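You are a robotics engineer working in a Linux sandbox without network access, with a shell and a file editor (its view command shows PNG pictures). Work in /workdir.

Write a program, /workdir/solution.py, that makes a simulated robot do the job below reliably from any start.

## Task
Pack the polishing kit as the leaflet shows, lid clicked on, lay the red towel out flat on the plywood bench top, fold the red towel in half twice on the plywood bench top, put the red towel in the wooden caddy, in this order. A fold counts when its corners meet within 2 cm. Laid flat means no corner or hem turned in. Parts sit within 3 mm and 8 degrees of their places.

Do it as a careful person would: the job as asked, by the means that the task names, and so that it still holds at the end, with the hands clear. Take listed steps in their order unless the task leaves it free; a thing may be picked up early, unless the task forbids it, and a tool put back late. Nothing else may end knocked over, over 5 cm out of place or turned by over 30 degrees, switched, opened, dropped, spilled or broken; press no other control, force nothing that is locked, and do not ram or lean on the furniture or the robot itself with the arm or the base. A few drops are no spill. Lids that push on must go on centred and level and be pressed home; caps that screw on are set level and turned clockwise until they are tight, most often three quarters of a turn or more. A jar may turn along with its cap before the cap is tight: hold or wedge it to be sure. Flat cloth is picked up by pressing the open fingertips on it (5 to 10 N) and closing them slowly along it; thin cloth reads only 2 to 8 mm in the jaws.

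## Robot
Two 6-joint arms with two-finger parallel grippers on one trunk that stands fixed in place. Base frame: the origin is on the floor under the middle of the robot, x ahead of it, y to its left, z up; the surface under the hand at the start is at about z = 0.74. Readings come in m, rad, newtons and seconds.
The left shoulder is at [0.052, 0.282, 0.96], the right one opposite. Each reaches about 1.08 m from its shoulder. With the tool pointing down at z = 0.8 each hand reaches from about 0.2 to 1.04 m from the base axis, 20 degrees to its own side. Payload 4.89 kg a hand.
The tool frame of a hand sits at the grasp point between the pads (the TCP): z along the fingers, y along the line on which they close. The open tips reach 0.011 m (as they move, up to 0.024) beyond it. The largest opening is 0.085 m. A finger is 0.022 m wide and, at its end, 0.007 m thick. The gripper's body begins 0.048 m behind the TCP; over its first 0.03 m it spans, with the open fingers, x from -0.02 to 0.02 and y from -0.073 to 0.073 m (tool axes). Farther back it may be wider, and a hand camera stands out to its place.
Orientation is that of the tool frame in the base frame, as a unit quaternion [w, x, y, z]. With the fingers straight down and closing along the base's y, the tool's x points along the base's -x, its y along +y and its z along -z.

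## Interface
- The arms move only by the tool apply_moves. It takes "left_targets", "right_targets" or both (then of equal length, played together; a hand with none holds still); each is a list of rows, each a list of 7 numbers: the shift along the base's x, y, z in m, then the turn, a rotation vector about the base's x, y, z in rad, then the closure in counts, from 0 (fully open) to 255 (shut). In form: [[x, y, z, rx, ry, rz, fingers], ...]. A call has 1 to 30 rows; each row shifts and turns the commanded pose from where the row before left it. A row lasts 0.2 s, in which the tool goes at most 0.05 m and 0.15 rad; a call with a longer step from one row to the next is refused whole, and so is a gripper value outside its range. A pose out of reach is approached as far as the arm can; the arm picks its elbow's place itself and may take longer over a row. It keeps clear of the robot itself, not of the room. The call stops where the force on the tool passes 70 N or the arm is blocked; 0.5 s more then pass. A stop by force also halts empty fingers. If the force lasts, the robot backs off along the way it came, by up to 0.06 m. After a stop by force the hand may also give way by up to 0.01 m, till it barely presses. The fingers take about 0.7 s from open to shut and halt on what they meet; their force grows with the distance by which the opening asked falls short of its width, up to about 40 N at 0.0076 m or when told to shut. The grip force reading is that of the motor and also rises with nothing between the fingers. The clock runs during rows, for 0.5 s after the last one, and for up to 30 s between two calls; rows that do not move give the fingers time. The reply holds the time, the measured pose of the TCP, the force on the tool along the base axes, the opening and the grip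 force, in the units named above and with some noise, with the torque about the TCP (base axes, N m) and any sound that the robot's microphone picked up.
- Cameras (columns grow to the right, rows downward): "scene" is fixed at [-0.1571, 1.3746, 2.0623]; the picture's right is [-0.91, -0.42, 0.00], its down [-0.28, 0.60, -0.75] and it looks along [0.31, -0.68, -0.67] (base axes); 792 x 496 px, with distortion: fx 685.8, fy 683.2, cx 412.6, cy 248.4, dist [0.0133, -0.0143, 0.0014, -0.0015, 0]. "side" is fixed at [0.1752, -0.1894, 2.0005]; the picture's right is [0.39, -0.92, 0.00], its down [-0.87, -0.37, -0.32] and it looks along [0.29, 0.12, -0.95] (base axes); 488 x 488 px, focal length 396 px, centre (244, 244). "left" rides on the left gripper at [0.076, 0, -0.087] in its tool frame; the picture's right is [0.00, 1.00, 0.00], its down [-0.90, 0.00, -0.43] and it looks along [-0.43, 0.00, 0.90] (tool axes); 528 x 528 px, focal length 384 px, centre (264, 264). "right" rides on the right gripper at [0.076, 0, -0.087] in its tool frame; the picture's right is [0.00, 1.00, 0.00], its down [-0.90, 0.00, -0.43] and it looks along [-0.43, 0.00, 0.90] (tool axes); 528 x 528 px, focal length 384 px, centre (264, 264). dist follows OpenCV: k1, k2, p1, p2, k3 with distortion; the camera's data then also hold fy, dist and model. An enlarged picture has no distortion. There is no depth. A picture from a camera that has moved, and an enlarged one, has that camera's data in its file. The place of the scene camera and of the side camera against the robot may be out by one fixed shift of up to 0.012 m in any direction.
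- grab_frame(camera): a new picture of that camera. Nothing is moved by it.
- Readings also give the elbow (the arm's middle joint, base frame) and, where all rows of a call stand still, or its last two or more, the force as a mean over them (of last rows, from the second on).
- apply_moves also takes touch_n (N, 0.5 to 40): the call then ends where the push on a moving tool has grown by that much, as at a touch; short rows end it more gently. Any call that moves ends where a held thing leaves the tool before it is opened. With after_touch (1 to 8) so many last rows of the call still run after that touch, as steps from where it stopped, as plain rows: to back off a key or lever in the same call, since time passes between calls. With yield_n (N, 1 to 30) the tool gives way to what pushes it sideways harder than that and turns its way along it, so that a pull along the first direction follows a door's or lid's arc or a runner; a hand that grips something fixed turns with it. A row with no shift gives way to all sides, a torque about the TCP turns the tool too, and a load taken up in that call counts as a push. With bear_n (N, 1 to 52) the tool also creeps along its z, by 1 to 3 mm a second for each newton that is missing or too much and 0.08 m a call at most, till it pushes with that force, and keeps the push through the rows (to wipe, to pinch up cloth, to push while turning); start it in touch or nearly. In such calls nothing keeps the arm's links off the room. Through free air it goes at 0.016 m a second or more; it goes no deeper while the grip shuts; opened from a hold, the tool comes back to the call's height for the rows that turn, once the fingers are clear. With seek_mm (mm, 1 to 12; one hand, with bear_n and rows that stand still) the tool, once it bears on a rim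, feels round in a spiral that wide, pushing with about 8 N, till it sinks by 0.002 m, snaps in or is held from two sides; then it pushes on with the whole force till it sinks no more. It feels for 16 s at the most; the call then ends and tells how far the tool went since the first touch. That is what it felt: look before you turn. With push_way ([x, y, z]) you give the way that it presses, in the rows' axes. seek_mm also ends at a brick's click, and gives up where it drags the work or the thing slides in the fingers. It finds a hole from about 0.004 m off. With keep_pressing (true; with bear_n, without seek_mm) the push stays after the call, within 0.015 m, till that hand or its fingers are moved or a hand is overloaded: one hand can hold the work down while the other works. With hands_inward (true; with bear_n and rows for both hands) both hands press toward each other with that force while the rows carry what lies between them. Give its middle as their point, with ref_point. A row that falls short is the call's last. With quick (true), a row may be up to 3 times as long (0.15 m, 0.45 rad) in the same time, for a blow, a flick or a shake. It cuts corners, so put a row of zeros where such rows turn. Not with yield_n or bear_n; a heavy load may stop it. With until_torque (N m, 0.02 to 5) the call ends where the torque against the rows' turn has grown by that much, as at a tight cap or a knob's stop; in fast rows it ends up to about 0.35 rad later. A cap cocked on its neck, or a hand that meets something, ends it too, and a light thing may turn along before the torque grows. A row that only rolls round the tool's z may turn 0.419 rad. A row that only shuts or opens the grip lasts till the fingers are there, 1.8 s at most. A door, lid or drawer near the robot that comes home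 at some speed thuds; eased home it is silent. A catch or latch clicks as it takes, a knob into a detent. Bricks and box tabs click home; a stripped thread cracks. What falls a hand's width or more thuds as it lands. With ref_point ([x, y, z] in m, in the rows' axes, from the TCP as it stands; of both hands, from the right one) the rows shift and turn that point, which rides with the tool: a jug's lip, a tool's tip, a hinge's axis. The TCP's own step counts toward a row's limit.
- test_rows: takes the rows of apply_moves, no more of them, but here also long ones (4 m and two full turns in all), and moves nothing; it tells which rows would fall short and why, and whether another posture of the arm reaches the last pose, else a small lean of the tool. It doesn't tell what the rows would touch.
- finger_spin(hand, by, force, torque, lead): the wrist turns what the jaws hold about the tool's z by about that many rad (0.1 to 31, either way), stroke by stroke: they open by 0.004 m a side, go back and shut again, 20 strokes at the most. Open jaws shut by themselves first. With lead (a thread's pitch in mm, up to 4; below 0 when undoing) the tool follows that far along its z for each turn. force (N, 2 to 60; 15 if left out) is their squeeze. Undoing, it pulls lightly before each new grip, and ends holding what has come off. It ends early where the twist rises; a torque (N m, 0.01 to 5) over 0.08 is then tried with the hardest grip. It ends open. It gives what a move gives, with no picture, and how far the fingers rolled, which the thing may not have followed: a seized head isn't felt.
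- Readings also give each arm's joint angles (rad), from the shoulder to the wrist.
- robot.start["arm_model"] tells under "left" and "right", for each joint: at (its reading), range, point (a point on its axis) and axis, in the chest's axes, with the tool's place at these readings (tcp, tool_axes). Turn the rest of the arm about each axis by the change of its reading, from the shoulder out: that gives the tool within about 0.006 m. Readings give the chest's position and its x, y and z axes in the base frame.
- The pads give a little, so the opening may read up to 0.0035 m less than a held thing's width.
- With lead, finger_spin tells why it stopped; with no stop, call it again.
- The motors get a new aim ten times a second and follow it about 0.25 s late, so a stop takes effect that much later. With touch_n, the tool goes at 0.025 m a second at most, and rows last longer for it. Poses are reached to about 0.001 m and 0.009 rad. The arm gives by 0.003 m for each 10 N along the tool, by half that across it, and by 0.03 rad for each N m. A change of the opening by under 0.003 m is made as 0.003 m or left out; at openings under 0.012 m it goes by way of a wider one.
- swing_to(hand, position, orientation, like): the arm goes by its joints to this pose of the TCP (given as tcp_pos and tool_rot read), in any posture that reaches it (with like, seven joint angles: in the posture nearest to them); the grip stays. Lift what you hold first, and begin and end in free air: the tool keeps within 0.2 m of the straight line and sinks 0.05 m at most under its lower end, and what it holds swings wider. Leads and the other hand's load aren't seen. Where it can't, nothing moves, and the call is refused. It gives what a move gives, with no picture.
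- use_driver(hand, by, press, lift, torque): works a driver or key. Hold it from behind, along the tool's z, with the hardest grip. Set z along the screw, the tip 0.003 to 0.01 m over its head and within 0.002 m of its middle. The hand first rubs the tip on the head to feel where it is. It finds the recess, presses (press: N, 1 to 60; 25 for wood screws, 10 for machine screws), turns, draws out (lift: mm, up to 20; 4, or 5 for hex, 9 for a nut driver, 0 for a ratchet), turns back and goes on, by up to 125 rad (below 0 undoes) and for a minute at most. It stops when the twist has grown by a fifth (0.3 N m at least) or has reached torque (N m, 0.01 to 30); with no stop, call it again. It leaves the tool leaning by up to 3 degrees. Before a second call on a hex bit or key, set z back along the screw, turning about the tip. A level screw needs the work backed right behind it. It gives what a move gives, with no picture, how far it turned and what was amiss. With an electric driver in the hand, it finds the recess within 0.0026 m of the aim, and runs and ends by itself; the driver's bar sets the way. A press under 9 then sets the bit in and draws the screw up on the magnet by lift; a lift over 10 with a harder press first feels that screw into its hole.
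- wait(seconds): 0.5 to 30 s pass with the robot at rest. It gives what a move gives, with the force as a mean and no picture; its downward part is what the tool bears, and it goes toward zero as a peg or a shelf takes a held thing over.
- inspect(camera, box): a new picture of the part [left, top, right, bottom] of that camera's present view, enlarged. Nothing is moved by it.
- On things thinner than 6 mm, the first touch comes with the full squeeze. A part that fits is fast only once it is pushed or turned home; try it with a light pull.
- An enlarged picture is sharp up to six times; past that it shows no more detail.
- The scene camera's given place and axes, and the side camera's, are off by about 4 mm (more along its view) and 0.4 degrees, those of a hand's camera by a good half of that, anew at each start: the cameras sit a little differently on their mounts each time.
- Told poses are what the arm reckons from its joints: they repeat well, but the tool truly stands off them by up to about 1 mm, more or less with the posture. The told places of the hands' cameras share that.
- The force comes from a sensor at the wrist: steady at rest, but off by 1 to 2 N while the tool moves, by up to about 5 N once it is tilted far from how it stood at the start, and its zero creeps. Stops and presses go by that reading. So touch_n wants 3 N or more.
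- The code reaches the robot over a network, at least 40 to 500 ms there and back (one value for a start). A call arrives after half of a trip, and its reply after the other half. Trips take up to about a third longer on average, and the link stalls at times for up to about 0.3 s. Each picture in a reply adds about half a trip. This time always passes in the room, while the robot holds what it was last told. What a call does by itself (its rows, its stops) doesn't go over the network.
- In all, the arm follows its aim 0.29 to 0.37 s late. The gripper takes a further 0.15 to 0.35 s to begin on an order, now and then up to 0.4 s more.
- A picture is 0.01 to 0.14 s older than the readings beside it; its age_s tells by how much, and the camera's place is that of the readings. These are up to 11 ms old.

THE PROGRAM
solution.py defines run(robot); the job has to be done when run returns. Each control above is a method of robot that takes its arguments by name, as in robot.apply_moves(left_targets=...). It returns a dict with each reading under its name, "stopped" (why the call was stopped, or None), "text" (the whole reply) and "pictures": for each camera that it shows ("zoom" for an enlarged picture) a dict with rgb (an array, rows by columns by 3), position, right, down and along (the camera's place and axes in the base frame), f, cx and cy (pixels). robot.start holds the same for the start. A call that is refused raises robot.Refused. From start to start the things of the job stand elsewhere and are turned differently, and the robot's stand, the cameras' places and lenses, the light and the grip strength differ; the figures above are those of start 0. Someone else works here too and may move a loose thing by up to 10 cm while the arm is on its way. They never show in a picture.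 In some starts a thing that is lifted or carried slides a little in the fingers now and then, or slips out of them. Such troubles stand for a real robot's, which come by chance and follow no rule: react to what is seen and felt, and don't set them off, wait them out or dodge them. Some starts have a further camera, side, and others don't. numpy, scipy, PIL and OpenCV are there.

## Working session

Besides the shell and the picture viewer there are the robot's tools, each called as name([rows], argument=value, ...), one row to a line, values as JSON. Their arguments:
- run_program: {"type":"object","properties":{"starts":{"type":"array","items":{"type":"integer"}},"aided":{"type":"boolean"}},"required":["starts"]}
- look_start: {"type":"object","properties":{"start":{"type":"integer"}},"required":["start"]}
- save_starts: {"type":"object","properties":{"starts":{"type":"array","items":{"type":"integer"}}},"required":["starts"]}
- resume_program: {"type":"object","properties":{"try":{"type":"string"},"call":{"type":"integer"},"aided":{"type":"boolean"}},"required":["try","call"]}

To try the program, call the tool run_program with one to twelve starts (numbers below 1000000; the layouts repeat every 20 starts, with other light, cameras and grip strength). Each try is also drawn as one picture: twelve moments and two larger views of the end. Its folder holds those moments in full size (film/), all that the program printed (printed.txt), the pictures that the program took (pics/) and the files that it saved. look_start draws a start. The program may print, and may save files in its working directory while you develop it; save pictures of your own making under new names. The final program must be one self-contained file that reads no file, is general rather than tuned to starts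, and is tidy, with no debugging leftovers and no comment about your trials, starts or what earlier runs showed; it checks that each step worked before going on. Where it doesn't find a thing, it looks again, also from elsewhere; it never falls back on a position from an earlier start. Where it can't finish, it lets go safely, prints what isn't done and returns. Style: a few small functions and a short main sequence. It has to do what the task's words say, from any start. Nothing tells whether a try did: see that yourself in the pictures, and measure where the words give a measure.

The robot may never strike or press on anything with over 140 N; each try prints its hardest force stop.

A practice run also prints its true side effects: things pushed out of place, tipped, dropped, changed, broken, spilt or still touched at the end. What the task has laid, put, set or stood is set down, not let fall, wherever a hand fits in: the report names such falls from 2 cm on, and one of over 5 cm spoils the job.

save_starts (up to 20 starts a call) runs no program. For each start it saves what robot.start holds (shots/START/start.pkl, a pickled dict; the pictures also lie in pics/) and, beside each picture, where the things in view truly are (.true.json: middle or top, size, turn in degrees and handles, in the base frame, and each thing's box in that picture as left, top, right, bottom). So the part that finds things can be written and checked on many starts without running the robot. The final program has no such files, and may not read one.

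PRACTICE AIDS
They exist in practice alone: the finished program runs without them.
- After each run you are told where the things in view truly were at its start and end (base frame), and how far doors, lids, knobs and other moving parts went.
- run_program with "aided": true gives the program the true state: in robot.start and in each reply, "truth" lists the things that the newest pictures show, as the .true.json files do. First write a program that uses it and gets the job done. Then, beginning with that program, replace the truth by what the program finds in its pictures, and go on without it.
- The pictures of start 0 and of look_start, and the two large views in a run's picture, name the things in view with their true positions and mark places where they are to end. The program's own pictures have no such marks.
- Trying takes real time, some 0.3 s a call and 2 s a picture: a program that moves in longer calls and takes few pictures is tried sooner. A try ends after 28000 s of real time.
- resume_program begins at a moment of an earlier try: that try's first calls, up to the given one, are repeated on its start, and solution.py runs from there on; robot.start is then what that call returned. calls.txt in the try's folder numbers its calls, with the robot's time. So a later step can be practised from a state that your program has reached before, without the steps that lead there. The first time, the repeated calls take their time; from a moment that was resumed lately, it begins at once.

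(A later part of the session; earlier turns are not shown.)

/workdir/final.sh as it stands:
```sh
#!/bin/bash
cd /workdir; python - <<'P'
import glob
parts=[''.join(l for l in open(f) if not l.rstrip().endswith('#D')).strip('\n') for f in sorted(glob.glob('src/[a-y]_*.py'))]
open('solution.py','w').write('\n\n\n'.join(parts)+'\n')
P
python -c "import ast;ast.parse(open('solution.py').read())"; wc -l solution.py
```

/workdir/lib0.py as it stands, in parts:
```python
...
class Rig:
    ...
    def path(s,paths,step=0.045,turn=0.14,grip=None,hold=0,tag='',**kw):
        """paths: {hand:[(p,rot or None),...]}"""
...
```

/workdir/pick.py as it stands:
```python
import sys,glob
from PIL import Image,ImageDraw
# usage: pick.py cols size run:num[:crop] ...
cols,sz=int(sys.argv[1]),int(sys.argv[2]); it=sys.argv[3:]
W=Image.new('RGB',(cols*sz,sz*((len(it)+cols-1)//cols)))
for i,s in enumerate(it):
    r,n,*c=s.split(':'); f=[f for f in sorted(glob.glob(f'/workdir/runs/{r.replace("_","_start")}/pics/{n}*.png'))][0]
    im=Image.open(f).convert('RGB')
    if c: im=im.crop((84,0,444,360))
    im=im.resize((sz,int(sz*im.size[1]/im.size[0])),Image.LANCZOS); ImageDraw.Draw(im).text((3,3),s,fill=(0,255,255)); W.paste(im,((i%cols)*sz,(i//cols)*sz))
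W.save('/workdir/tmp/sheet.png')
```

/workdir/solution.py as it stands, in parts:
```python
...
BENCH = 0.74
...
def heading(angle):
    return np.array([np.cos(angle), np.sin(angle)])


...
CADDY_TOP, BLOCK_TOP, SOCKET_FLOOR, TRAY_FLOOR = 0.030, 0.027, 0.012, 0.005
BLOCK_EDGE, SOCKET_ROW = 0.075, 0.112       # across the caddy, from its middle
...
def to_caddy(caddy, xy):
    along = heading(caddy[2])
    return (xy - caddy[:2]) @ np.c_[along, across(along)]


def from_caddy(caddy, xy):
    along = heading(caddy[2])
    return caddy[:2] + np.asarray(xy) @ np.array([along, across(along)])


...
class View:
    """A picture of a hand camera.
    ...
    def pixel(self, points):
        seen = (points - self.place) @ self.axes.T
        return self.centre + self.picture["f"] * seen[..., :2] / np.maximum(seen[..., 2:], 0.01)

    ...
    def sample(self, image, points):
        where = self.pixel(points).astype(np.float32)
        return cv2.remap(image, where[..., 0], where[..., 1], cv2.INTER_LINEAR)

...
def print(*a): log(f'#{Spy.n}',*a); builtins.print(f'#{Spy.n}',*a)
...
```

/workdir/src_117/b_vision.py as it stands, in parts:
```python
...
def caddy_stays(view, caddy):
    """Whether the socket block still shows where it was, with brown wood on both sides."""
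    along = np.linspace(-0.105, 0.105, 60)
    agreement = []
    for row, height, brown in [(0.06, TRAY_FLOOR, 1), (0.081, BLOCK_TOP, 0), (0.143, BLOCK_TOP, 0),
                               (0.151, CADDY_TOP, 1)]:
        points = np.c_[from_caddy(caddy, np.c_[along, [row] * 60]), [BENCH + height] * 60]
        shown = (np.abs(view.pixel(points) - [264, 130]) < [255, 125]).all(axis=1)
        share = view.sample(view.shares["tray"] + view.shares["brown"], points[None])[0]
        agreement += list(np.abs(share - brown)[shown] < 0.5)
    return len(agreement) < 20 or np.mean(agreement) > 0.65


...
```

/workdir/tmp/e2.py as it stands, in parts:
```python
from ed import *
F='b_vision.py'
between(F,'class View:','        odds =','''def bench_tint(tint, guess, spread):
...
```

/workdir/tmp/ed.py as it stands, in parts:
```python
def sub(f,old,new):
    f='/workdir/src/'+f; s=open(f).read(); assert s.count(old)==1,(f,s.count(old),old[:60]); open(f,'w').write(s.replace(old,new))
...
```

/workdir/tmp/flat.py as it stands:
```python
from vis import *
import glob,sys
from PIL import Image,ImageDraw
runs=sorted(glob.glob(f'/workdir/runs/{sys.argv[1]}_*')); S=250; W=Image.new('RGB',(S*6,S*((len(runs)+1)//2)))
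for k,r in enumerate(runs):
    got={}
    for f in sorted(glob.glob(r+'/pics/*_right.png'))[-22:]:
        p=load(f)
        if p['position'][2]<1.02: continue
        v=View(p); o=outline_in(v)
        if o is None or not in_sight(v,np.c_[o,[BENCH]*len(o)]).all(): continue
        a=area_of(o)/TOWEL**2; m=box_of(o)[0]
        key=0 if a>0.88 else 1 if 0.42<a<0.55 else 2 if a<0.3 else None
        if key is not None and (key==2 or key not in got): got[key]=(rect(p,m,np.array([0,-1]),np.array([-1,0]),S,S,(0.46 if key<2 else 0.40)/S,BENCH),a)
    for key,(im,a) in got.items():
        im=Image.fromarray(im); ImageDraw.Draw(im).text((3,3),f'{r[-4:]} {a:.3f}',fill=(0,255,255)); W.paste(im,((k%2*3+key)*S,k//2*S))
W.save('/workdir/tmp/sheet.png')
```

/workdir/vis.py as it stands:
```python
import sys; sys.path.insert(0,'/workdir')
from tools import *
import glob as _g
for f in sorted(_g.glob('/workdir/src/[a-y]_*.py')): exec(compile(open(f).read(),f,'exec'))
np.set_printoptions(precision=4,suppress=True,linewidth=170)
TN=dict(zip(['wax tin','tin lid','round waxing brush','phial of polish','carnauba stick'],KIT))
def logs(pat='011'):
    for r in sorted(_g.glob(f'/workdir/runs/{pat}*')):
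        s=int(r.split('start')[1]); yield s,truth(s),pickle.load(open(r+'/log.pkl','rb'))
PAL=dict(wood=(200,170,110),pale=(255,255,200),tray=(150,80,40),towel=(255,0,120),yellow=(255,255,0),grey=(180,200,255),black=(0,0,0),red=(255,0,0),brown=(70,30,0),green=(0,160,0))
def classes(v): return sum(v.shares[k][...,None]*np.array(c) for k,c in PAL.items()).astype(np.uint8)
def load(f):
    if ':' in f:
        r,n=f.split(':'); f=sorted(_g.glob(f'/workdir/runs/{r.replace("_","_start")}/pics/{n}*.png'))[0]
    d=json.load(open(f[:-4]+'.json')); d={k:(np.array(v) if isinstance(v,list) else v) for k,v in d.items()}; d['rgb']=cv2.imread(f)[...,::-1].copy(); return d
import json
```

View /workdir/tmp/sheet.png

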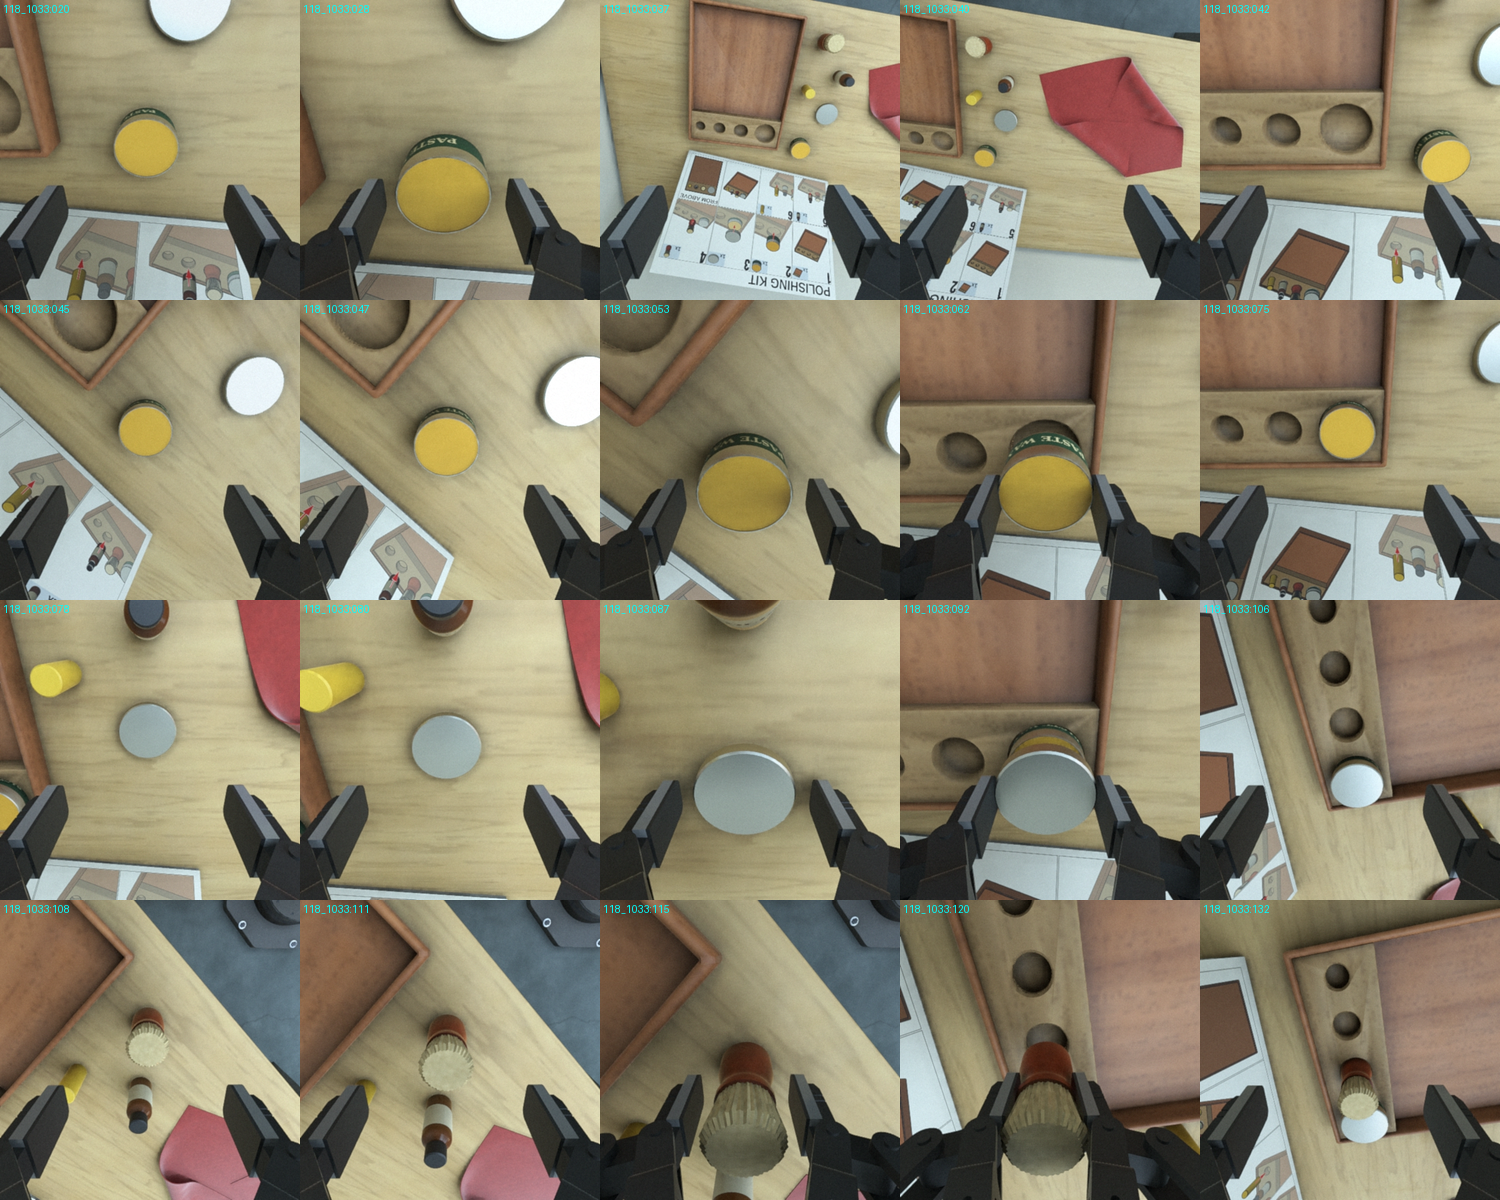

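```bash
cd /workdir && L=$(ls runs/118_start1033/pics | grep right.png | cut -c1-3 | awk '$1>132 && $1<240' | head -20 | sed 's/^/118_1033:/' | tr '\n' ' '); echo $L; python pick.py 5 300 $L
```

```text
118_1033:135 118_1033:137 118_1033:140 118_1033:147 118_1033:159 118_1033:161 118_1033:163 118_1033:170 118_1033:175 118_1033:187 118_1033:189 118_1033:191 118_1033:194 118_1033:197 118_1033:203
```

View /workdir/tmp/sheet.png

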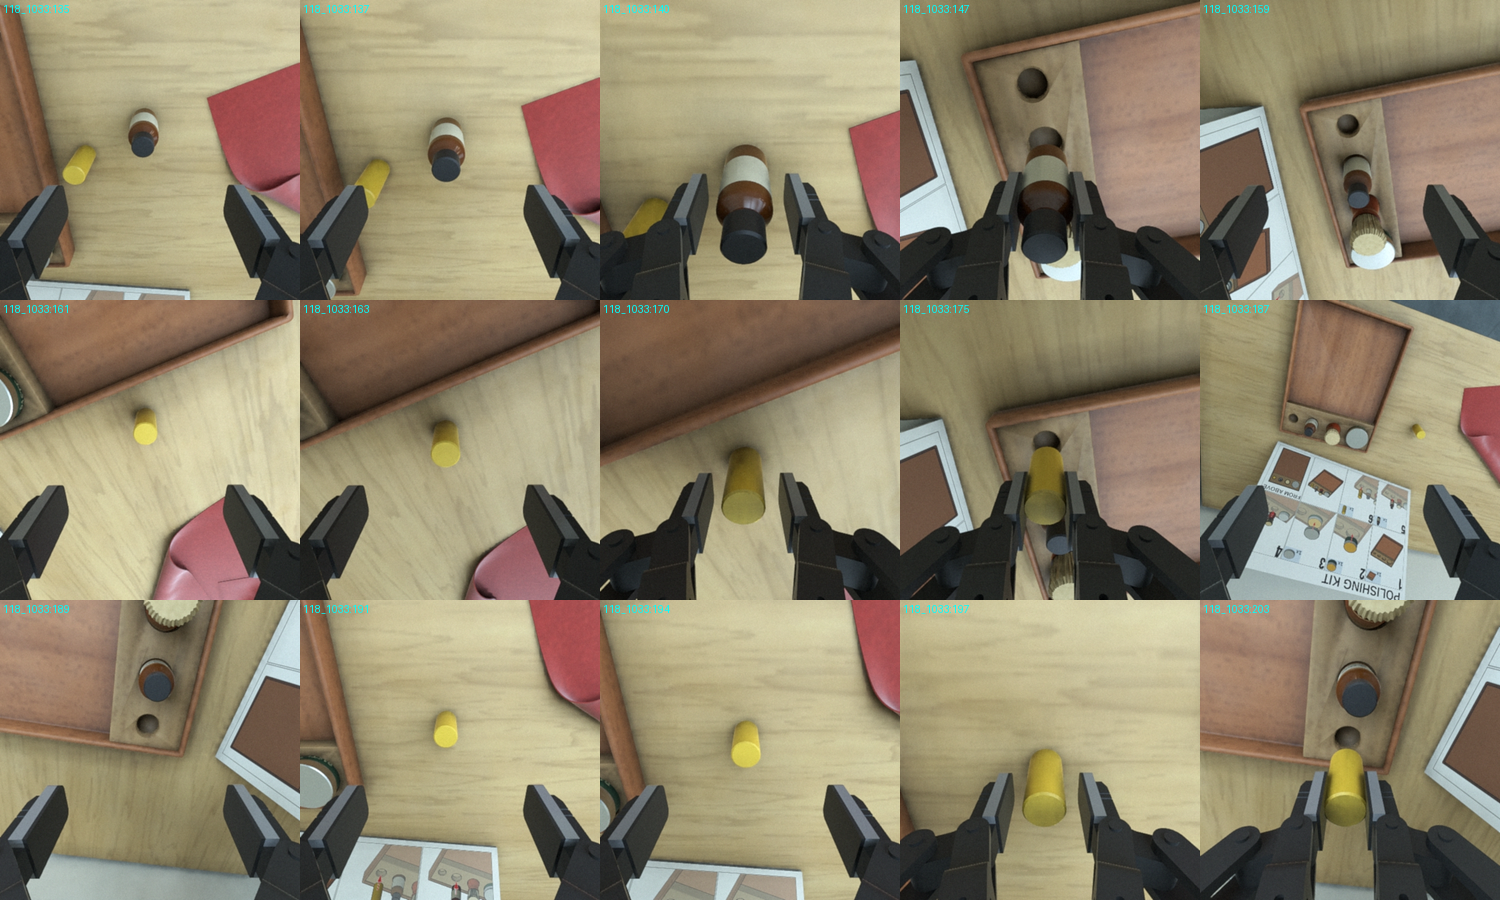

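```bash
cd /workdir && ./final.sh && ls tmp/*.py | xargs grep -l caddy_stays; cat > tmp/stay2.py <<'E'
import sys; sys.path.insert(0,'/workdir')
from vis import load
from solution import *
import glob
from multiprocessing import Pool
C={1020:(.596,-.325,-96),1021:(.749,-.357,-2),1022:(.619,-.336,6),1023:(.713,-.333,12),1024:(.716,-.373,-19),1025:(.758,-.481,87),1026:(.752,-.422,87),1027:(.691,-.267,-91),1028:(.721,-.292,104),1029:(.823,-.503,8),1030:(.633,-.355,8),1031:(.683,-.363,-31),1032:(.762,-.422,-11),1033:(.677,-.313,-89.4),1034:(.575,-.339,-116),1035:(.723,-.355,-103),1036:(.583,-.328,-122),1037:(.682,-.376,18),1038:(.805,-.442,3),1039:(.667,-.376,22)}
def agree(view,caddy,extra):
    along = np.linspace(-0.105, 0.105, 60); rows=[]
    for row, height, brown in [(0.06, TRAY_FLOOR, 1), (0.081, BLOCK_TOP, 0), (0.143, BLOCK_TOP, 0),(0.151, CADDY_TOP, 1)]:
        points = np.c_[from_caddy(caddy, np.c_[along, [row] * 60]), [BENCH + height] * 60]
        shown = (np.abs(view.pixel(points) - [264, 130]) < [255, 125]).all(axis=1)
        share = view.sample(sum(view.shares[k] for k in extra), points[None])[0]
        rows.append((np.abs(share - brown)[shown] < 0.5))
    a=np.concatenate(rows)
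    return (a.mean() if len(a)>=20 else 1),len(a),[f'{r.sum()}/{len(r)}' for r in rows]
def one(r):
    n=int(r[-4:]); x,y,a=C[n]; caddy=np.array([x,y,np.radians(a)]); fs=sorted(glob.glob(r+'/pics/*_right.png')); tint=View(load(fs[1])).bench; out=[]
    for f in fs[:-20]:
        p=load(f)
        if p['position'][2]>0.93: continue
        R=np.array([p['right'],p['down'],p['along']]); tcp=p['position']+np.array([0,0.031,0.111])@R
        l=to_caddy(caddy,tcp[:2])
        if abs(l[1]-SOCKET_ROW)>0.02 or abs(l[0])>0.11: continue
        v=View(p,bench=tint)
        moved=[caddy+np.r_[0.05*heading(k*0.785+caddy[2]),0] for k in range(8)]
        out.append((f[-30:],[agree(v,caddy,e) for e in (('tray','brown'),('tray','brown','towel'))],[[agree(v,m,e)[0] for m in moved] for e in (('tray','brown'),('tray','brown','towel'))]))
    return out
res=[o for r in Pool(2).map(one,sorted(glob.glob('/workdir/runs/11[78]_*'))) for o in r]
print(len(res))
for f,a,m in sorted(res,key=lambda r:r[1][0][0])[:14]: print(f,'%.2f'%a[0][0],a[0][1:],'| %.2f'%a[1][0],a[1][2])
for k in (0,1): print(np.mean([np.array(m[k])<=0.65 for f,a,m in res],axis=0).round(2), min(a[k][0] for f,a,m in res))
E
./py tmp/stay2.py
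```

```text
1605 solution.py
tmp/sol034.py
53
7_start1026/pics/067_right.png 0.59 (71, ['0/0', '0/0', '36/36', '6/35']) | 0.59 ['0/0', '0/0', '36/36', '6/35']
7_start1026/pics/034_right.png 0.66 (73, ['0/0', '0/0', '37/37', '11/36']) | 0.66 ['0/0', '0/0', '37/37', '11/36']
7_start1025/pics/046_right.png 0.86 (106, ['0/15', '15/15', '39/39', '37/37']) | 0.86 ['0/15', '15/15', '39/39', '37/37']
8_start1035/pics/145_right.png 0.86 (74, ['13/23', '19/19', '16/16', '16/16']) | 1.00 ['23/23', '19/19', '16/16', '16/16']
7_start1025/pics/078_right.png 0.87 (98, ['3/16', '15/15', '34/34', '33/33']) | 0.87 ['3/16', '15/15', '34/34', '33/33']
7_start1028/pics/064_right.png 0.87 (95, ['18/18', '16/16', '31/31', '18/30']) | 0.88 ['18/18', '16/16', '31/31', '19/30']
7_start1024/pics/093_right.png 0.88 (103, ['30/30', '26/26', '24/24', '11/23']) | 0.88 ['30/30', '26/26', '24/24', '11/23']
8_start1033/pics/120_right.png 0.89 (114, ['18/31', '28/28', '28/28', '27/27']) | 0.91 ['21/31', '28/28', '28/28', '27/27']
7_start1020/pics/112_right.png 0.90 (117, ['21/33', '28/28', '28/28', '28/28']) | 0.99 ['32/33', '28/28', '28/28', '28/28']
8_start1031/pics/090_right.png 0.92 (103, ['30/30', '26/26', '24/24', '15/23']) | 0.92 ['30/30', '26/26', '24/24', '15/23']
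7_start1024/pics/036_right.png 0.96 (27, ['14/14', '9/9', '3/3', '0/1']) | 0.96 ['14/14', '9/9', '3/3', '0/1']
8_start1039/pics/096_right.png 0.97 (100, ['25/25', '20/23', '26/26', '26/26']) | 0.97 ['25/25', '20/23', '26/26', '26/26']
7_start1028/pics/034_right.png 0.97 (107, ['21/21', '20/20', '34/34', '29/32']) | 0.97 ['21/21', '20/20', '34/34', '29/32']
7_start1025/pics/111_right.png 0.98 (103, ['24/24', '21/23', '28/28', '28/28']) | 0.98 ['24/24', '21/23', '28/28', '28/28']
[0.04 0.58 0.79 1.   0.25 0.96 0.72 0.55] 0.5915492957746479
[0.04 0.58 0.79 1.   0.25 0.96 0.72 0.55] 0.5915492957746479
```

```bash
cd /workdir && sed -i "s/if p\['position'\]\[2\]>0.93: continue/if p['position'][2]>0.935 or p['position'][2]<0.86: continue/; s/abs(l\[1\]-SOCKET_ROW)>0.02 or abs(l\[0\])>0.11/abs(l[1]-SOCKET_ROW)>0.03 or abs(l[0])>0.12/; s/for f in fs\[:-20\]:/for f in fs[:-12]:/" tmp/stay2.py && ./py tmp/stay2.py
```

```text
86
7_start1026/pics/067_right.png 0.59 (71, ['0/0', '0/0', '36/36', '6/35']) | 0.59 ['0/0', '0/0', '36/36', '6/35']
8_start1033/pics/175_right.png 0.65 (23, ['3/11', '7/7', '3/3', '2/2']) | 1.00 ['11/11', '7/7', '3/3', '2/2']
7_start1026/pics/034_right.png 0.66 (73, ['0/0', '0/0', '37/37', '11/36']) | 0.66 ['0/0', '0/0', '37/37', '11/36']
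7_start1024/pics/150_right.png 0.75 (114, ['31/31', '28/28', '27/27', '0/28']) | 0.75 ['31/31', '28/28', '27/27', '0/28']
7_start1024/pics/125_right.png 0.76 (120, ['33/33', '29/29', '29/29', '0/29']) | 0.76 ['33/33', '29/29', '29/29', '0/29']
8_start1031/pics/120_right.png 0.76 (120, ['33/33', '29/29', '29/29', '0/29']) | 0.76 ['33/33', '29/29', '29/29', '0/29']
7_start1025/pics/046_right.png 0.86 (106, ['0/15', '15/15', '39/39', '37/37']) | 0.86 ['0/15', '15/15', '39/39', '37/37']
8_start1035/pics/145_right.png 0.86 (74, ['13/23', '19/19', '16/16', '16/16']) | 1.00 ['23/23', '19/19', '16/16', '16/16']
7_start1025/pics/078_right.png 0.87 (98, ['3/16', '15/15', '34/34', '33/33']) | 0.87 ['3/16', '15/15', '34/34', '33/33']
7_start1028/pics/064_right.png 0.87 (95, ['18/18', '16/16', '31/31', '18/30']) | 0.88 ['18/18', '16/16', '31/31', '19/30']
7_start1024/pics/093_right.png 0.88 (103, ['30/30', '26/26', '24/24', '11/23']) | 0.88 ['30/30', '26/26', '24/24', '11/23']
8_start1033/pics/120_right.png 0.89 (114, ['18/31', '28/28', '28/28', '27/27']) | 0.91 ['21/31', '28/28', '28/28', '27/27']
7_start1020/pics/112_right.png 0.90 (117, ['21/33', '28/28', '28/28', '28/28']) | 0.99 ['32/33', '28/28', '28/28', '28/28']
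8_start1031/pics/090_right.png 0.92 (103, ['30/30', '26/26', '24/24', '15/23']) | 0.92 ['30/30', '26/26', '24/24', '15/23']
[0.03 0.74 0.86 0.97 0.15 0.93 0.8  0.72] 0.5915492957746479
[0.03 0.74 0.86 0.97 0.15 0.93 0.8  0.72] 0.5915492957746479
```

```bash
cd /workdir/tmp && python - <<'E'
from ed import *
sub('b_vision.py','''    agreement = []
    for row, height, brown''','''    wood = view.shares["tray"] + view.shares["brown"] + view.shares["towel"]    # its sheen is reddish
    agreement = []
    for row, height, brown''')
sub('b_vision.py','''        share = view.sample(view.shares["tray"] + view.shares["brown"], points[None])[0]
        agreement += list(np.abs(share - brown)[shown] < 0.5)''','''        agreement += list(np.abs(view.sample(wood, points[None])[0] - brown)[shown] < 0.5)''')
E
cd /workdir && ./final.sh && awk 'length>120' solution.py | wc -l && diff solution_117.py solution.py; rm -rf src_124; cp -r src src_124; cp solution.py solution_124.py
```

```text
1605 solution.py
0
490a491
>     wood = view.shares["tray"] + view.shares["brown"] + view.shares["towel"]    # its sheen is reddish
496,497c497
<         share = view.sample(view.shares["tray"] + view.shares["brown"], points[None])[0]
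<         agreement += list(np.abs(share - brown)[shown] < 0.5)
---
>         agreement += list(np.abs(view.sample(wood, points[None])[0] - brown)[shown] < 0.5)
1025a1026,1032
> def dent_of(outline):
>     """The depth and the place of the deepest dent in the outline; a hem that is turned in leaves one."""
>     before, after = (np.roll(outline, shift, axis=0) - outline for shift in (60, -60))
>     depths = (across(before.T).T * after).sum(axis=1) / (np.linalg.norm(after - before, axis=1) + 1e-9)
>     return depths.max(), outline[depths.argmax()]
> 
> 
1163a1171,1176
> def shove(job, spot, goal, turn, hand=RIGHT):
>     """Slide and turn the towel under the open fingertips of one hand."""
>     drag(job, {hand: [posed(at(xy, 0.004), (0, 0, tip_reach(OPEN)), (yaw, 0, 0))
>                       for xy, yaw in [(spot, -turn / 2), (goal, turn / 2)]]}, OPEN, 8)
> 
> 
1237a1251,1257
> def unroll(job, outline, dent):
>     """Draw the towel away from a hem that is turned under, so that the bench rolls it out."""
>     middle, *halves = box_of(outline)
>     away = min([*halves, *np.negative(halves)], key=lambda half: half @ (dent - middle))
>     shove(job, middle + 0.5 * away, middle + 0.7 * away, 0, LEFT)
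> 
> 
1245c1265
<     """Open the towel out and smooth it until it lies as a full square."""
---
>     """Open the towel out and smooth it until it lies as a full square with straight hems."""
1250c1270
<         covered = area_of(outline) / TOWEL ** 2
---
>         covered, (depth, dent) = area_of(outline) / TOWEL ** 2, dent_of(outline)
1253c1273,1274
<         if sharp and covered > max(0.96 - 0.004 * strokes, 0.915):
---
>         square = sharp and covered > max(0.96 - 0.004 * strokes, 0.915)
>         if square and depth < 0.005 + 0.0005 * strokes:
1255c1276,1279
<         if strokes % 6 == 3 and covered < 0.9 and not lifted:
---
>         if square and np.linalg.norm(middle - job.room.home()) < 0.02:
>             unroll(job, outline, dent)
>             strokes += 1
>         elif strokes % 6 == 3 and covered < 0.9 and not lifted:
1303,1308d1326
< 
< 
< def shove(job, spot, goal, turn):
<     """Slide and turn the towel under the open fingertips of the right hand."""
<     drag(job, {RIGHT: [posed(at(xy, 0.004), (0, 0, tip_reach(OPEN)), (yaw, 0, 0))
<                        for xy, yaw in [(spot, -turn / 2), (goal, turn / 2)]]}, OPEN, 8)
```

run_program(starts=[1040,1041,1042,1043,1044,1045,1046,1047,1048,1059])

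```text
start 1040: the program ran to its end; ended at 648 s after 304 calls; force stops 0; side effects: none; picture: runs/124_start1040/film.png
truly, at the start (base frame, m): wooden caddy middle [0.595, -0.325, 0.755], turned -96.0 degrees; wax tin middle [0.707, -0.134, 0.755], turned -45.0 degrees; round waxing brush middle [0.563, -0.151, 0.776], turned -95.0 degrees; phial of polish middle [0.395, -0.145, 0.776], turned -19.0 degrees; carnauba stick middle [0.437, -0.082, 0.765], turned 133.0 degrees; tin lid middle [0.604, -0.01, 0.745], turned 83.0 degrees; red towel middle [0.523, 0.196, 0.744], its own corners [[0.484, 0.166, 0.742], [0.386, 0.011, 0.741], [0.522, 0.238, 0.742], [0.672, 0.373, 0.741]], 68% lying open; plywood bench top top [0.69, 0.015, 0.74], turned -90.0 degrees; wooden caddy top [0.558, -0.321, 0.745], turned -96.0 degrees
truly, at the end (base frame, m): wooden caddy middle [0.595, -0.325, 0.755], turned -96.0 degrees; wax tin middle [0.715, -0.261, 0.767], turned -45.0 degrees; round waxing brush middle [0.708, -0.323, 0.788], turned -72.0 degrees; phial of polish middle [0.702, -0.378, 0.788], turned 62.0 degrees; carnauba stick middle [0.696, -0.425, 0.777], turned -146.0 degrees; tin lid middle [0.715, -0.261, 0.779], turned 84.0 degrees; red towel middle [0.559, -0.326, 0.749], its own corners [[0.628, -0.41, 0.749], [0.625, -0.41, 0.748], [0.629, -0.411, 0.746], [0.629, -0.405, 0.751]], 26% lying open; plywood bench top top [0.69, 0.015, 0.74], turned -90.0 degrees; wooden caddy top [0.558, -0.321, 0.745], turned -96.0 degrees

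start 1041: the program ran to its end; ended at 654 s after 309 calls; force stops 0; side effects: none; picture: runs/124_start1041/film.png
truly, at the start (base frame, m): wooden caddy middle [0.749, -0.358, 0.755], turned -2.0 degrees; wax tin middle [0.777, -0.127, 0.755], turned -88.0 degrees; round waxing brush middle [0.739, -0.043, 0.776], turned 24.0 degrees; phial of polish middle [0.56, -0.261, 0.776], turned -47.0 degrees; carnauba stick middle [0.521, -0.15, 0.765], turned 50.0 degrees; tin lid middle [0.668, -0.132, 0.745], turned -139.0 degrees; red towel middle [0.634, 0.195, 0.744], its own corners [[0.594, 0.166, 0.742], [0.493, 0.013, 0.741], [0.634, 0.237, 0.742], [0.787, 0.369, 0.741]], 68% lying open; plywood bench top top [0.79, -0.035, 0.74], turned -90.0 degrees; wooden caddy top [0.748, -0.395, 0.745], turned -2.0 degrees
truly, at the end (base frame, m): wooden caddy middle [0.748, -0.357, 0.755], turned -2.0 degrees; wax tin middle [0.676, -0.243, 0.767], turned -65.0 degrees; round waxing brush middle [0.738, -0.245, 0.788], turned 24.0 degrees; phial of polish middle [0.793, -0.247, 0.788], turned -47.0 degrees; carnauba stick middle [0.842, -0.249, 0.777], turned 51.0 degrees; tin lid middle [0.676, -0.243, 0.78], turned -93.0 degrees; red towel middle [0.74, -0.397, 0.749], its own corners [[0.657, -0.468, 0.749], [0.657, -0.467, 0.748], [0.657, -0.47, 0.746], [0.661, -0.469, 0.753]], 26% lying open; plywood bench top top [0.79, -0.035, 0.74], turned -90.0 degrees; wooden caddy top [0.747, -0.394, 0.745], turned -2.0 degrees

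start 1042: the program ran to its end; ended at 685 s after 317 calls; force stops 0; side effects: none; picture: runs/124_start1042/film.png
truly, at the start (base frame, m): wooden caddy middle [0.619, -0.336, 0.755], turned 6.0 degrees; wax tin middle [0.819, 0.042, 0.755], turned 124.0 degrees; round waxing brush middle [0.794, -0.154, 0.776], turned 0.0 degrees; phial of polish middle [0.518, -0.114, 0.776], turned -86.0 degrees; carnauba stick middle [0.698, 0.013, 0.765], turned -165.0 degrees; tin lid middle [0.837, -0.061, 0.745], turned -80.0 degrees; red towel middle [0.689, 0.226, 0.744], its own corners [[0.65, 0.197, 0.742], [0.552, 0.041, 0.741], [0.688, 0.268, 0.742], [0.838, 0.403, 0.741]], 68% lying open; plywood bench top top [0.79, 0.015, 0.74], turned -90.0 degrees; wooden caddy top [0.623, -0.373, 0.745], turned 6.0 degrees
truly, at the end (base frame, m): wooden caddy middle [0.619, -0.336, 0.755], turned 6.0 degrees; wax tin middle [0.532, -0.233, 0.767], turned 123.0 degrees; round waxing brush middle [0.593, -0.226, 0.788], turned 0.0 degrees; phial of polish middle [0.648, -0.22, 0.788], turned -86.0 degrees; carnauba stick middle [0.696, -0.215, 0.777], turned -166.0 degrees; tin lid middle [0.532, -0.233, 0.779], turned -92.0 degrees; red towel middle [0.626, -0.374, 0.749], its own corners [[0.54, -0.304, 0.749], [0.542, -0.306, 0.747], [0.545, -0.305, 0.746], [0.541, -0.309, 0.751]], 26% lying open; plywood bench top top [0.79, 0.015, 0.74], turned -90.0 degrees; wooden caddy top [0.623, -0.373, 0.745], turned 6.0 degrees

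start 1043: the program ran to its end; ended at 654 s after 296 calls; force stops 0; side effects: none; picture: runs/124_start1043/film.png
truly, at the start (base frame, m): wooden caddy middle [0.713, -0.333, 0.755], turned 12.0 degrees; wax tin middle [0.852, -0.061, 0.755], turned -25.0 degrees; round waxing brush middle [0.646, -0.088, 0.776], turned -176.0 degrees; phial of polish middle [0.817, 0.087, 0.776], turned -41.0 degrees; carnauba stick middle [0.542, -0.001, 0.765], turned 26.0 degrees; tin lid middle [0.728, -0.029, 0.745], turned 57.0 degrees; red towel middle [0.667, 0.217, 0.744], its own corners [[0.629, 0.185, 0.742], [0.538, 0.026, 0.741], [0.664, 0.259, 0.742], [0.807, 0.401, 0.741]], 68% lying open; plywood bench top top [0.84, 0.015, 0.74], turned -90.0 degrees; wooden caddy top [0.721, -0.369, 0.745], turned 12.0 degrees; leaflet middle [1.055, -0.151, 0.873], turned -94.0 degrees
truly, at the end (base frame, m): wooden caddy middle [0.713, -0.333, 0.755], turned 12.0 degrees; wax tin middle [0.615, -0.24, 0.767], turned -24.0 degrees; round waxing brush middle [0.676, -0.227, 0.788], turned -176.0 degrees; phial of polish middle [0.729, -0.216, 0.788], turned -32.0 degrees; carnauba stick middle [0.776, -0.205, 0.777], turned 26.0 degrees; tin lid middle [0.615, -0.24, 0.779], turned 57.0 degrees; red towel middle [0.721, -0.366, 0.749], its own corners [[0.627, -0.31, 0.75], [0.63, -0.305, 0.748], [0.629, -0.303, 0.746], [0.63, -0.313, 0.753]], 26% lying open; plywood bench top top [0.84, 0.015, 0.74], turned -90.0 degrees; wooden caddy top [0.721, -0.37, 0.745], turned 12.0 degrees

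start 1044: the program ran to its end; ended at 673 s after 279 calls; force stops 0; side effects: none; picture: runs/124_start1044/film.png
truly, at the start (base frame, m): wooden caddy middle [0.716, -0.373, 0.755], turned -19.0 degrees; wax tin middle [0.83, 0.025, 0.755], turned 1.0 degrees; round waxing brush middle [0.836, -0.128, 0.776], turned 125.0 degrees; phial of polish middle [0.553, -0.058, 0.776], turned 73.0 degrees; carnauba stick middle [0.531, -0.13, 0.765], turned -7.0 degrees; tin lid middle [0.749, -0.127, 0.745], turned -69.0 degrees; red towel middle [0.682, 0.221, 0.744], its own corners [[0.639, 0.197, 0.742], [0.52, 0.057, 0.741], [0.687, 0.262, 0.742], [0.854, 0.375, 0.741]], 68% lying open; plywood bench top top [0.84, 0.015, 0.74], turned -90.0 degrees; wooden caddy top [0.704, -0.408, 0.745], turned -19.0 degrees
truly, at the end (base frame, m): wooden caddy middle [0.716, -0.372, 0.755], turned -19.0 degrees; wax tin middle [0.68, -0.241, 0.767], turned 2.0 degrees; round waxing brush middle [0.739, -0.262, 0.788], turned 114.0 degrees; phial of polish middle [0.791, -0.279, 0.788], turned 62.0 degrees; carnauba stick middle [0.837, -0.295, 0.777], turned -18.0 degrees; tin lid middle [0.68, -0.241, 0.779], turned -69.0 degrees; red towel middle [0.702, -0.402, 0.749], its own corners [[0.607, -0.453, 0.75], [0.606, -0.453, 0.748], [0.608, -0.453, 0.746], [0.611, -0.454, 0.755]], 26% lying open; plywood bench top top [0.84, 0.015, 0.74], turned -90.0 degrees; wooden caddy top [0.704, -0.407, 0.745], turned -19.0 degrees

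start 1045: the program ran to its end; ended at 793 s after 343 calls; force stops 0; side effects: none; picture: runs/124_start1045/film.png
truly, at the start (base frame, m): wooden caddy middle [0.76, -0.482, 0.755], turned 88.0 degrees; wax tin middle [0.897, -0.293, 0.755], turned 105.0 degrees; round waxing brush middle [0.717, -0.243, 0.776], turned -179.0 degrees; phial of polish middle [0.826, -0.1, 0.776], turned -154.0 degrees; carnauba stick middle [0.705, -0.17, 0.765], turned -142.0 degrees; tin lid middle [0.851, -0.202, 0.745], turned -47.0 degrees; red towel middle [0.768, 0.096, 0.744], its own corners [[0.722, 0.077, 0.742], [0.589, -0.05, 0.741], [0.777, 0.136, 0.742], [0.955, 0.231, 0.741]], 68% lying open; plywood bench top top [0.89, -0.135, 0.74], turned -90.0 degrees; wooden caddy top [0.797, -0.483, 0.745], turned 88.0 degrees
truly, at the end (base frame, m): wooden caddy middle [0.757, -0.48, 0.755], turned 86.0 degrees; wax tin middle [0.641, -0.55, 0.767], turned 0.0 degrees; round waxing brush middle [0.644, -0.487, 0.788], turned 124.0 degrees; phial of polish middle [0.648, -0.432, 0.788], turned 126.0 degrees; carnauba stick middle [0.651, -0.384, 0.777], turned 139.0 degrees; tin lid middle [0.641, -0.55, 0.779], turned -58.0 degrees; red towel middle [0.795, -0.492, 0.749], its own corners [[0.706, -0.557, 0.75], [0.709, -0.559, 0.748], [0.71, -0.556, 0.746], [0.712, -0.556, 0.754]], 26% lying open; plywood bench top top [0.89, -0.135, 0.74], turned -90.0 degrees; wooden caddy top [0.794, -0.483, 0.745], turned 86.0 degrees
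Trying again: the wax tin does not sit in its place

start 1046: the program ran to its end; ended at 769 s after 349 calls; force stops 0; side effects: none; picture: runs/124_start1046/film.png
truly, at the start (base frame, m): wooden caddy middle [0.752, -0.422, 0.755], turned 88.0 degrees; wax tin middle [0.884, -0.216, 0.755], turned -97.0 degrees; round waxing brush middle [0.691, -0.214, 0.776], turned 116.0 degrees; phial of polish middle [0.752, -0.241, 0.776], turned -125.0 degrees; carnauba stick middle [0.701, -0.108, 0.765], turned 82.0 degrees; tin lid middle [0.851, -0.098, 0.745], turned 179.0 degrees; red towel middle [0.776, 0.108, 0.744], its own corners [[0.745, 0.07, 0.742], [0.684, -0.102, 0.745], [0.766, 0.148, 0.742], [0.882, 0.313, 0.741]], 68% lying open; plywood bench top top [0.89, -0.085, 0.74], turned -90.0 degrees; wooden caddy top [0.789, -0.424, 0.745], turned 88.0 degrees
truly, at the end (base frame, m): wooden caddy middle [0.752, -0.424, 0.755], turned 88.0 degrees; wax tin middle [0.637, -0.496, 0.767], turned -93.0 degrees; round waxing brush middle [0.64, -0.433, 0.788], turned -175.0 degrees; phial of polish middle [0.642, -0.378, 0.788], turned -56.0 degrees; carnauba stick middle [0.644, -0.33, 0.777], turned 161.0 degrees; tin lid middle [0.637, -0.496, 0.779], turned -180.0 degrees; red towel middle [0.792, -0.43, 0.749], its own corners [[0.704, -0.498, 0.749], [0.709, -0.499, 0.748], [0.71, -0.497, 0.746], [0.708, -0.498, 0.751]], 26% lying open; plywood bench top top [0.89, -0.085, 0.74], turned -90.0 degrees; wooden caddy top [0.789, -0.425, 0.745], turned 88.0 degrees
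Trying again: the wax tin is not where it was

start 1047: the program ran to its end; ended at 578 s after 283 calls; force stops 0; side effects: none; picture: runs/124_start1047/film.png
truly, at the start (base frame, m): wooden caddy middle [0.691, -0.268, 0.755], turned -91.0 degrees; wax tin middle [0.771, -0.012, 0.755], turned 172.0 degrees; round waxing brush middle [0.864, -0.079, 0.776], turned -67.0 degrees; phial of polish middle [0.599, -0.038, 0.776], turned 176.0 degrees; carnauba stick middle [0.666, -0.062, 0.765], turned 42.0 degrees; tin lid middle [0.766, -0.098, 0.745], turned 88.0 degrees; red towel middle [0.695, 0.205, 0.744], its own corners [[0.653, 0.179, 0.742], [0.539, 0.035, 0.741], [0.698, 0.246, 0.742], [0.861, 0.365, 0.741]], 68% lying open; plywood bench top top [0.84, 0.015, 0.74], turned -90.0 degrees; wooden caddy top [0.654, -0.268, 0.745], turned -91.0 degrees
truly, at the end (base frame, m): wooden caddy middle [0.692, -0.268, 0.755], turned -91.0 degrees; wax tin middle [0.805, -0.193, 0.767], turned 137.0 degrees; round waxing brush middle [0.804, -0.256, 0.788], turned -147.0 degrees; phial of polish middle [0.803, -0.311, 0.788], turned 96.0 degrees; carnauba stick middle [0.802, -0.359, 0.777], turned -39.0 degrees; tin lid middle [0.805, -0.193, 0.78], turned 21.0 degrees; red towel middle [0.654, -0.267, 0.748], its own corners [[0.729, -0.346, 0.749], [0.73, -0.345, 0.748], [0.729, -0.346, 0.746], [0.73, -0.341, 0.753]], 25% lying open; plywood bench top top [0.84, 0.015, 0.74], turned -90.0 degrees; wooden caddy top [0.655, -0.267, 0.745], turned -91.0 degrees

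start 1048: the program ran to its end; ended at 615 s after 293 calls; force stops 0; side effects: none; picture: runs/124_start1048/film.png
truly, at the start (base frame, m): wooden caddy middle [0.721, -0.292, 0.755], turned 104.0 degrees; wax tin middle [0.878, -0.03, 0.755], turned -172.0 degrees; round waxing brush middle [0.534, -0.042, 0.776], turned -161.0 degrees; phial of polish middle [0.717, 0.006, 0.776], turned 72.0 degrees; carnauba stick middle [0.634, -0.023, 0.765], turned -69.0 degrees; tin lid middle [0.731, -0.092, 0.745], turned 98.0 degrees; red towel middle [0.719, 0.257, 0.744], its own corners [[0.676, 0.234, 0.742], [0.555, 0.096, 0.741], [0.725, 0.299, 0.742], [0.893, 0.409, 0.741]], 67% lying open; plywood bench top top [0.84, 0.015, 0.74], turned -90.0 degrees; wooden caddy top [0.757, -0.283, 0.745], turned 104.0 degrees
truly, at the end (base frame, m): wooden caddy middle [0.721, -0.292, 0.755], turned 104.0 degrees; wax tin middle [0.631, -0.394, 0.767], turned 153.0 degrees; round waxing brush middle [0.615, -0.333, 0.788], turned 142.0 degrees; phial of polish middle [0.602, -0.279, 0.788], turned 15.0 degrees; carnauba stick middle [0.59, -0.233, 0.777], turned -136.0 degrees; tin lid middle [0.631, -0.394, 0.779], turned 98.0 degrees; red towel middle [0.756, -0.288, 0.749], its own corners [[0.666, -0.226, 0.75], [0.667, -0.227, 0.748], [0.668, -0.226, 0.746], [0.665, -0.23, 0.752]], 26% lying open; plywood bench top top [0.84, 0.015, 0.74], turned -90.0 degrees; wooden caddy top [0.757, -0.283, 0.745], turned 104.0 degrees

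start 1059: the program ran to its end; ended at 587 s after 295 calls; force stops 0; side effects: none; picture: runs/124_start1059/film.png
truly, at the start (base frame, m): wooden caddy middle [0.667, -0.377, 0.755], turned 23.0 degrees; wax tin middle [0.714, 0.014, 0.755], turned -94.0 degrees; round waxing brush middle [0.522, -0.031, 0.776], turned -92.0 degrees; phial of polish middle [0.481, -0.14, 0.776], turned 170.0 degrees; carnauba stick middle [0.776, -0.119, 0.765], turned -22.0 degrees; tin lid middle [0.812, -0.054, 0.745], turned 85.0 degrees; red towel middle [0.653, 0.262, 0.744], its own corners [[0.607, 0.244, 0.742], [0.471, 0.121, 0.741], [0.663, 0.303, 0.742], [0.843, 0.394, 0.741]], 68% lying open; plywood bench top top [0.79, 0.015, 0.74], turned -90.0 degrees; wooden caddy top [0.681, -0.411, 0.745], turned 23.0 degrees
truly, at the end (base frame, m): wooden caddy middle [0.667, -0.377, 0.755], turned 23.0 degrees; wax tin middle [0.553, -0.303, 0.767], turned -93.0 degrees; round waxing brush middle [0.61, -0.279, 0.788], turned -80.0 degrees; phial of polish middle [0.661, -0.258, 0.788], turned -178.0 degrees; carnauba stick middle [0.705, -0.239, 0.777], turned -10.0 degrees; tin lid middle [0.553, -0.303, 0.779], turned 62.0 degrees; red towel middle [0.68, -0.412, 0.75], its own corners [[0.585, -0.367, 0.75], [0.578, -0.371, 0.748], [0.577, -0.37, 0.746], [0.584, -0.373, 0.753]], 26% lying open; plywood bench top top [0.79, 0.015, 0.74], turned -90.0 degrees; wooden caddy top [0.681, -0.411, 0.745], turned 23.0 degrees
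```

```bash
cd /workdir && ./py tmp/hem.py 124 && ./py tmp/flat.py 124 && cp tmp/sheet.png tmp/sheet2.png && L=$(ls runs/124_start1045/pics | grep right.png | cut -c1-3 | awk '$1>12' | head -15 | sed 's/^/124_1045:/' | tr '\n' ' '); M=$(ls runs/124_start1046/pics | grep right.png | cut -c1-3 | awk '$1>12' | head -10 | sed 's/^/124_1046:/' | tr '\n' ' '); python pick.py 5 300 $L $M
```

```text
/124_start1040 5 0.921/16/8 0.951/6/1 0.949/7/2 [1.62 1.59 1.53 1.64]
/124_start1041 6 0.943/8/2 0.940/6/2 0.955/6/2 [1.53 1.57 1.64 1.59]
/124_start1042 6 0.942/7/1 0.939/6/2 0.960/5/1 [1.55 1.5  1.64 1.59]
/124_start1043 5 0.931/10/2 0.949/9/2 0.953/8/2 [1.62 1.59 1.55 1.57]
/124_start1044 4 0.378/36/10 0.920/22/5 0.958/7/2 [1.5  1.59 1.64 1.57]
/124_start1045 4 0.389/38/9 0.948/7/2 0.955/7/2 [1.48 1.55 1.64 1.57]
/124_start1046 10 0.934/5/2 0.931/5/2 0.934/6/2 [1.61 1.57 1.66 1.62]
/124_start1047 4 0.375/39/9 0.929/16/3 0.953/7/2 [1.5  1.5  1.66 1.57]
/124_start1048 5 0.924/13/5 0.950/9/6 0.958/7/1 [1.59 1.57 1.66 1.59]
/124_start1059 4 0.380/39/9 0.930/14/2 0.952/7/2 [1.55 1.59 1.66 1.57]
```

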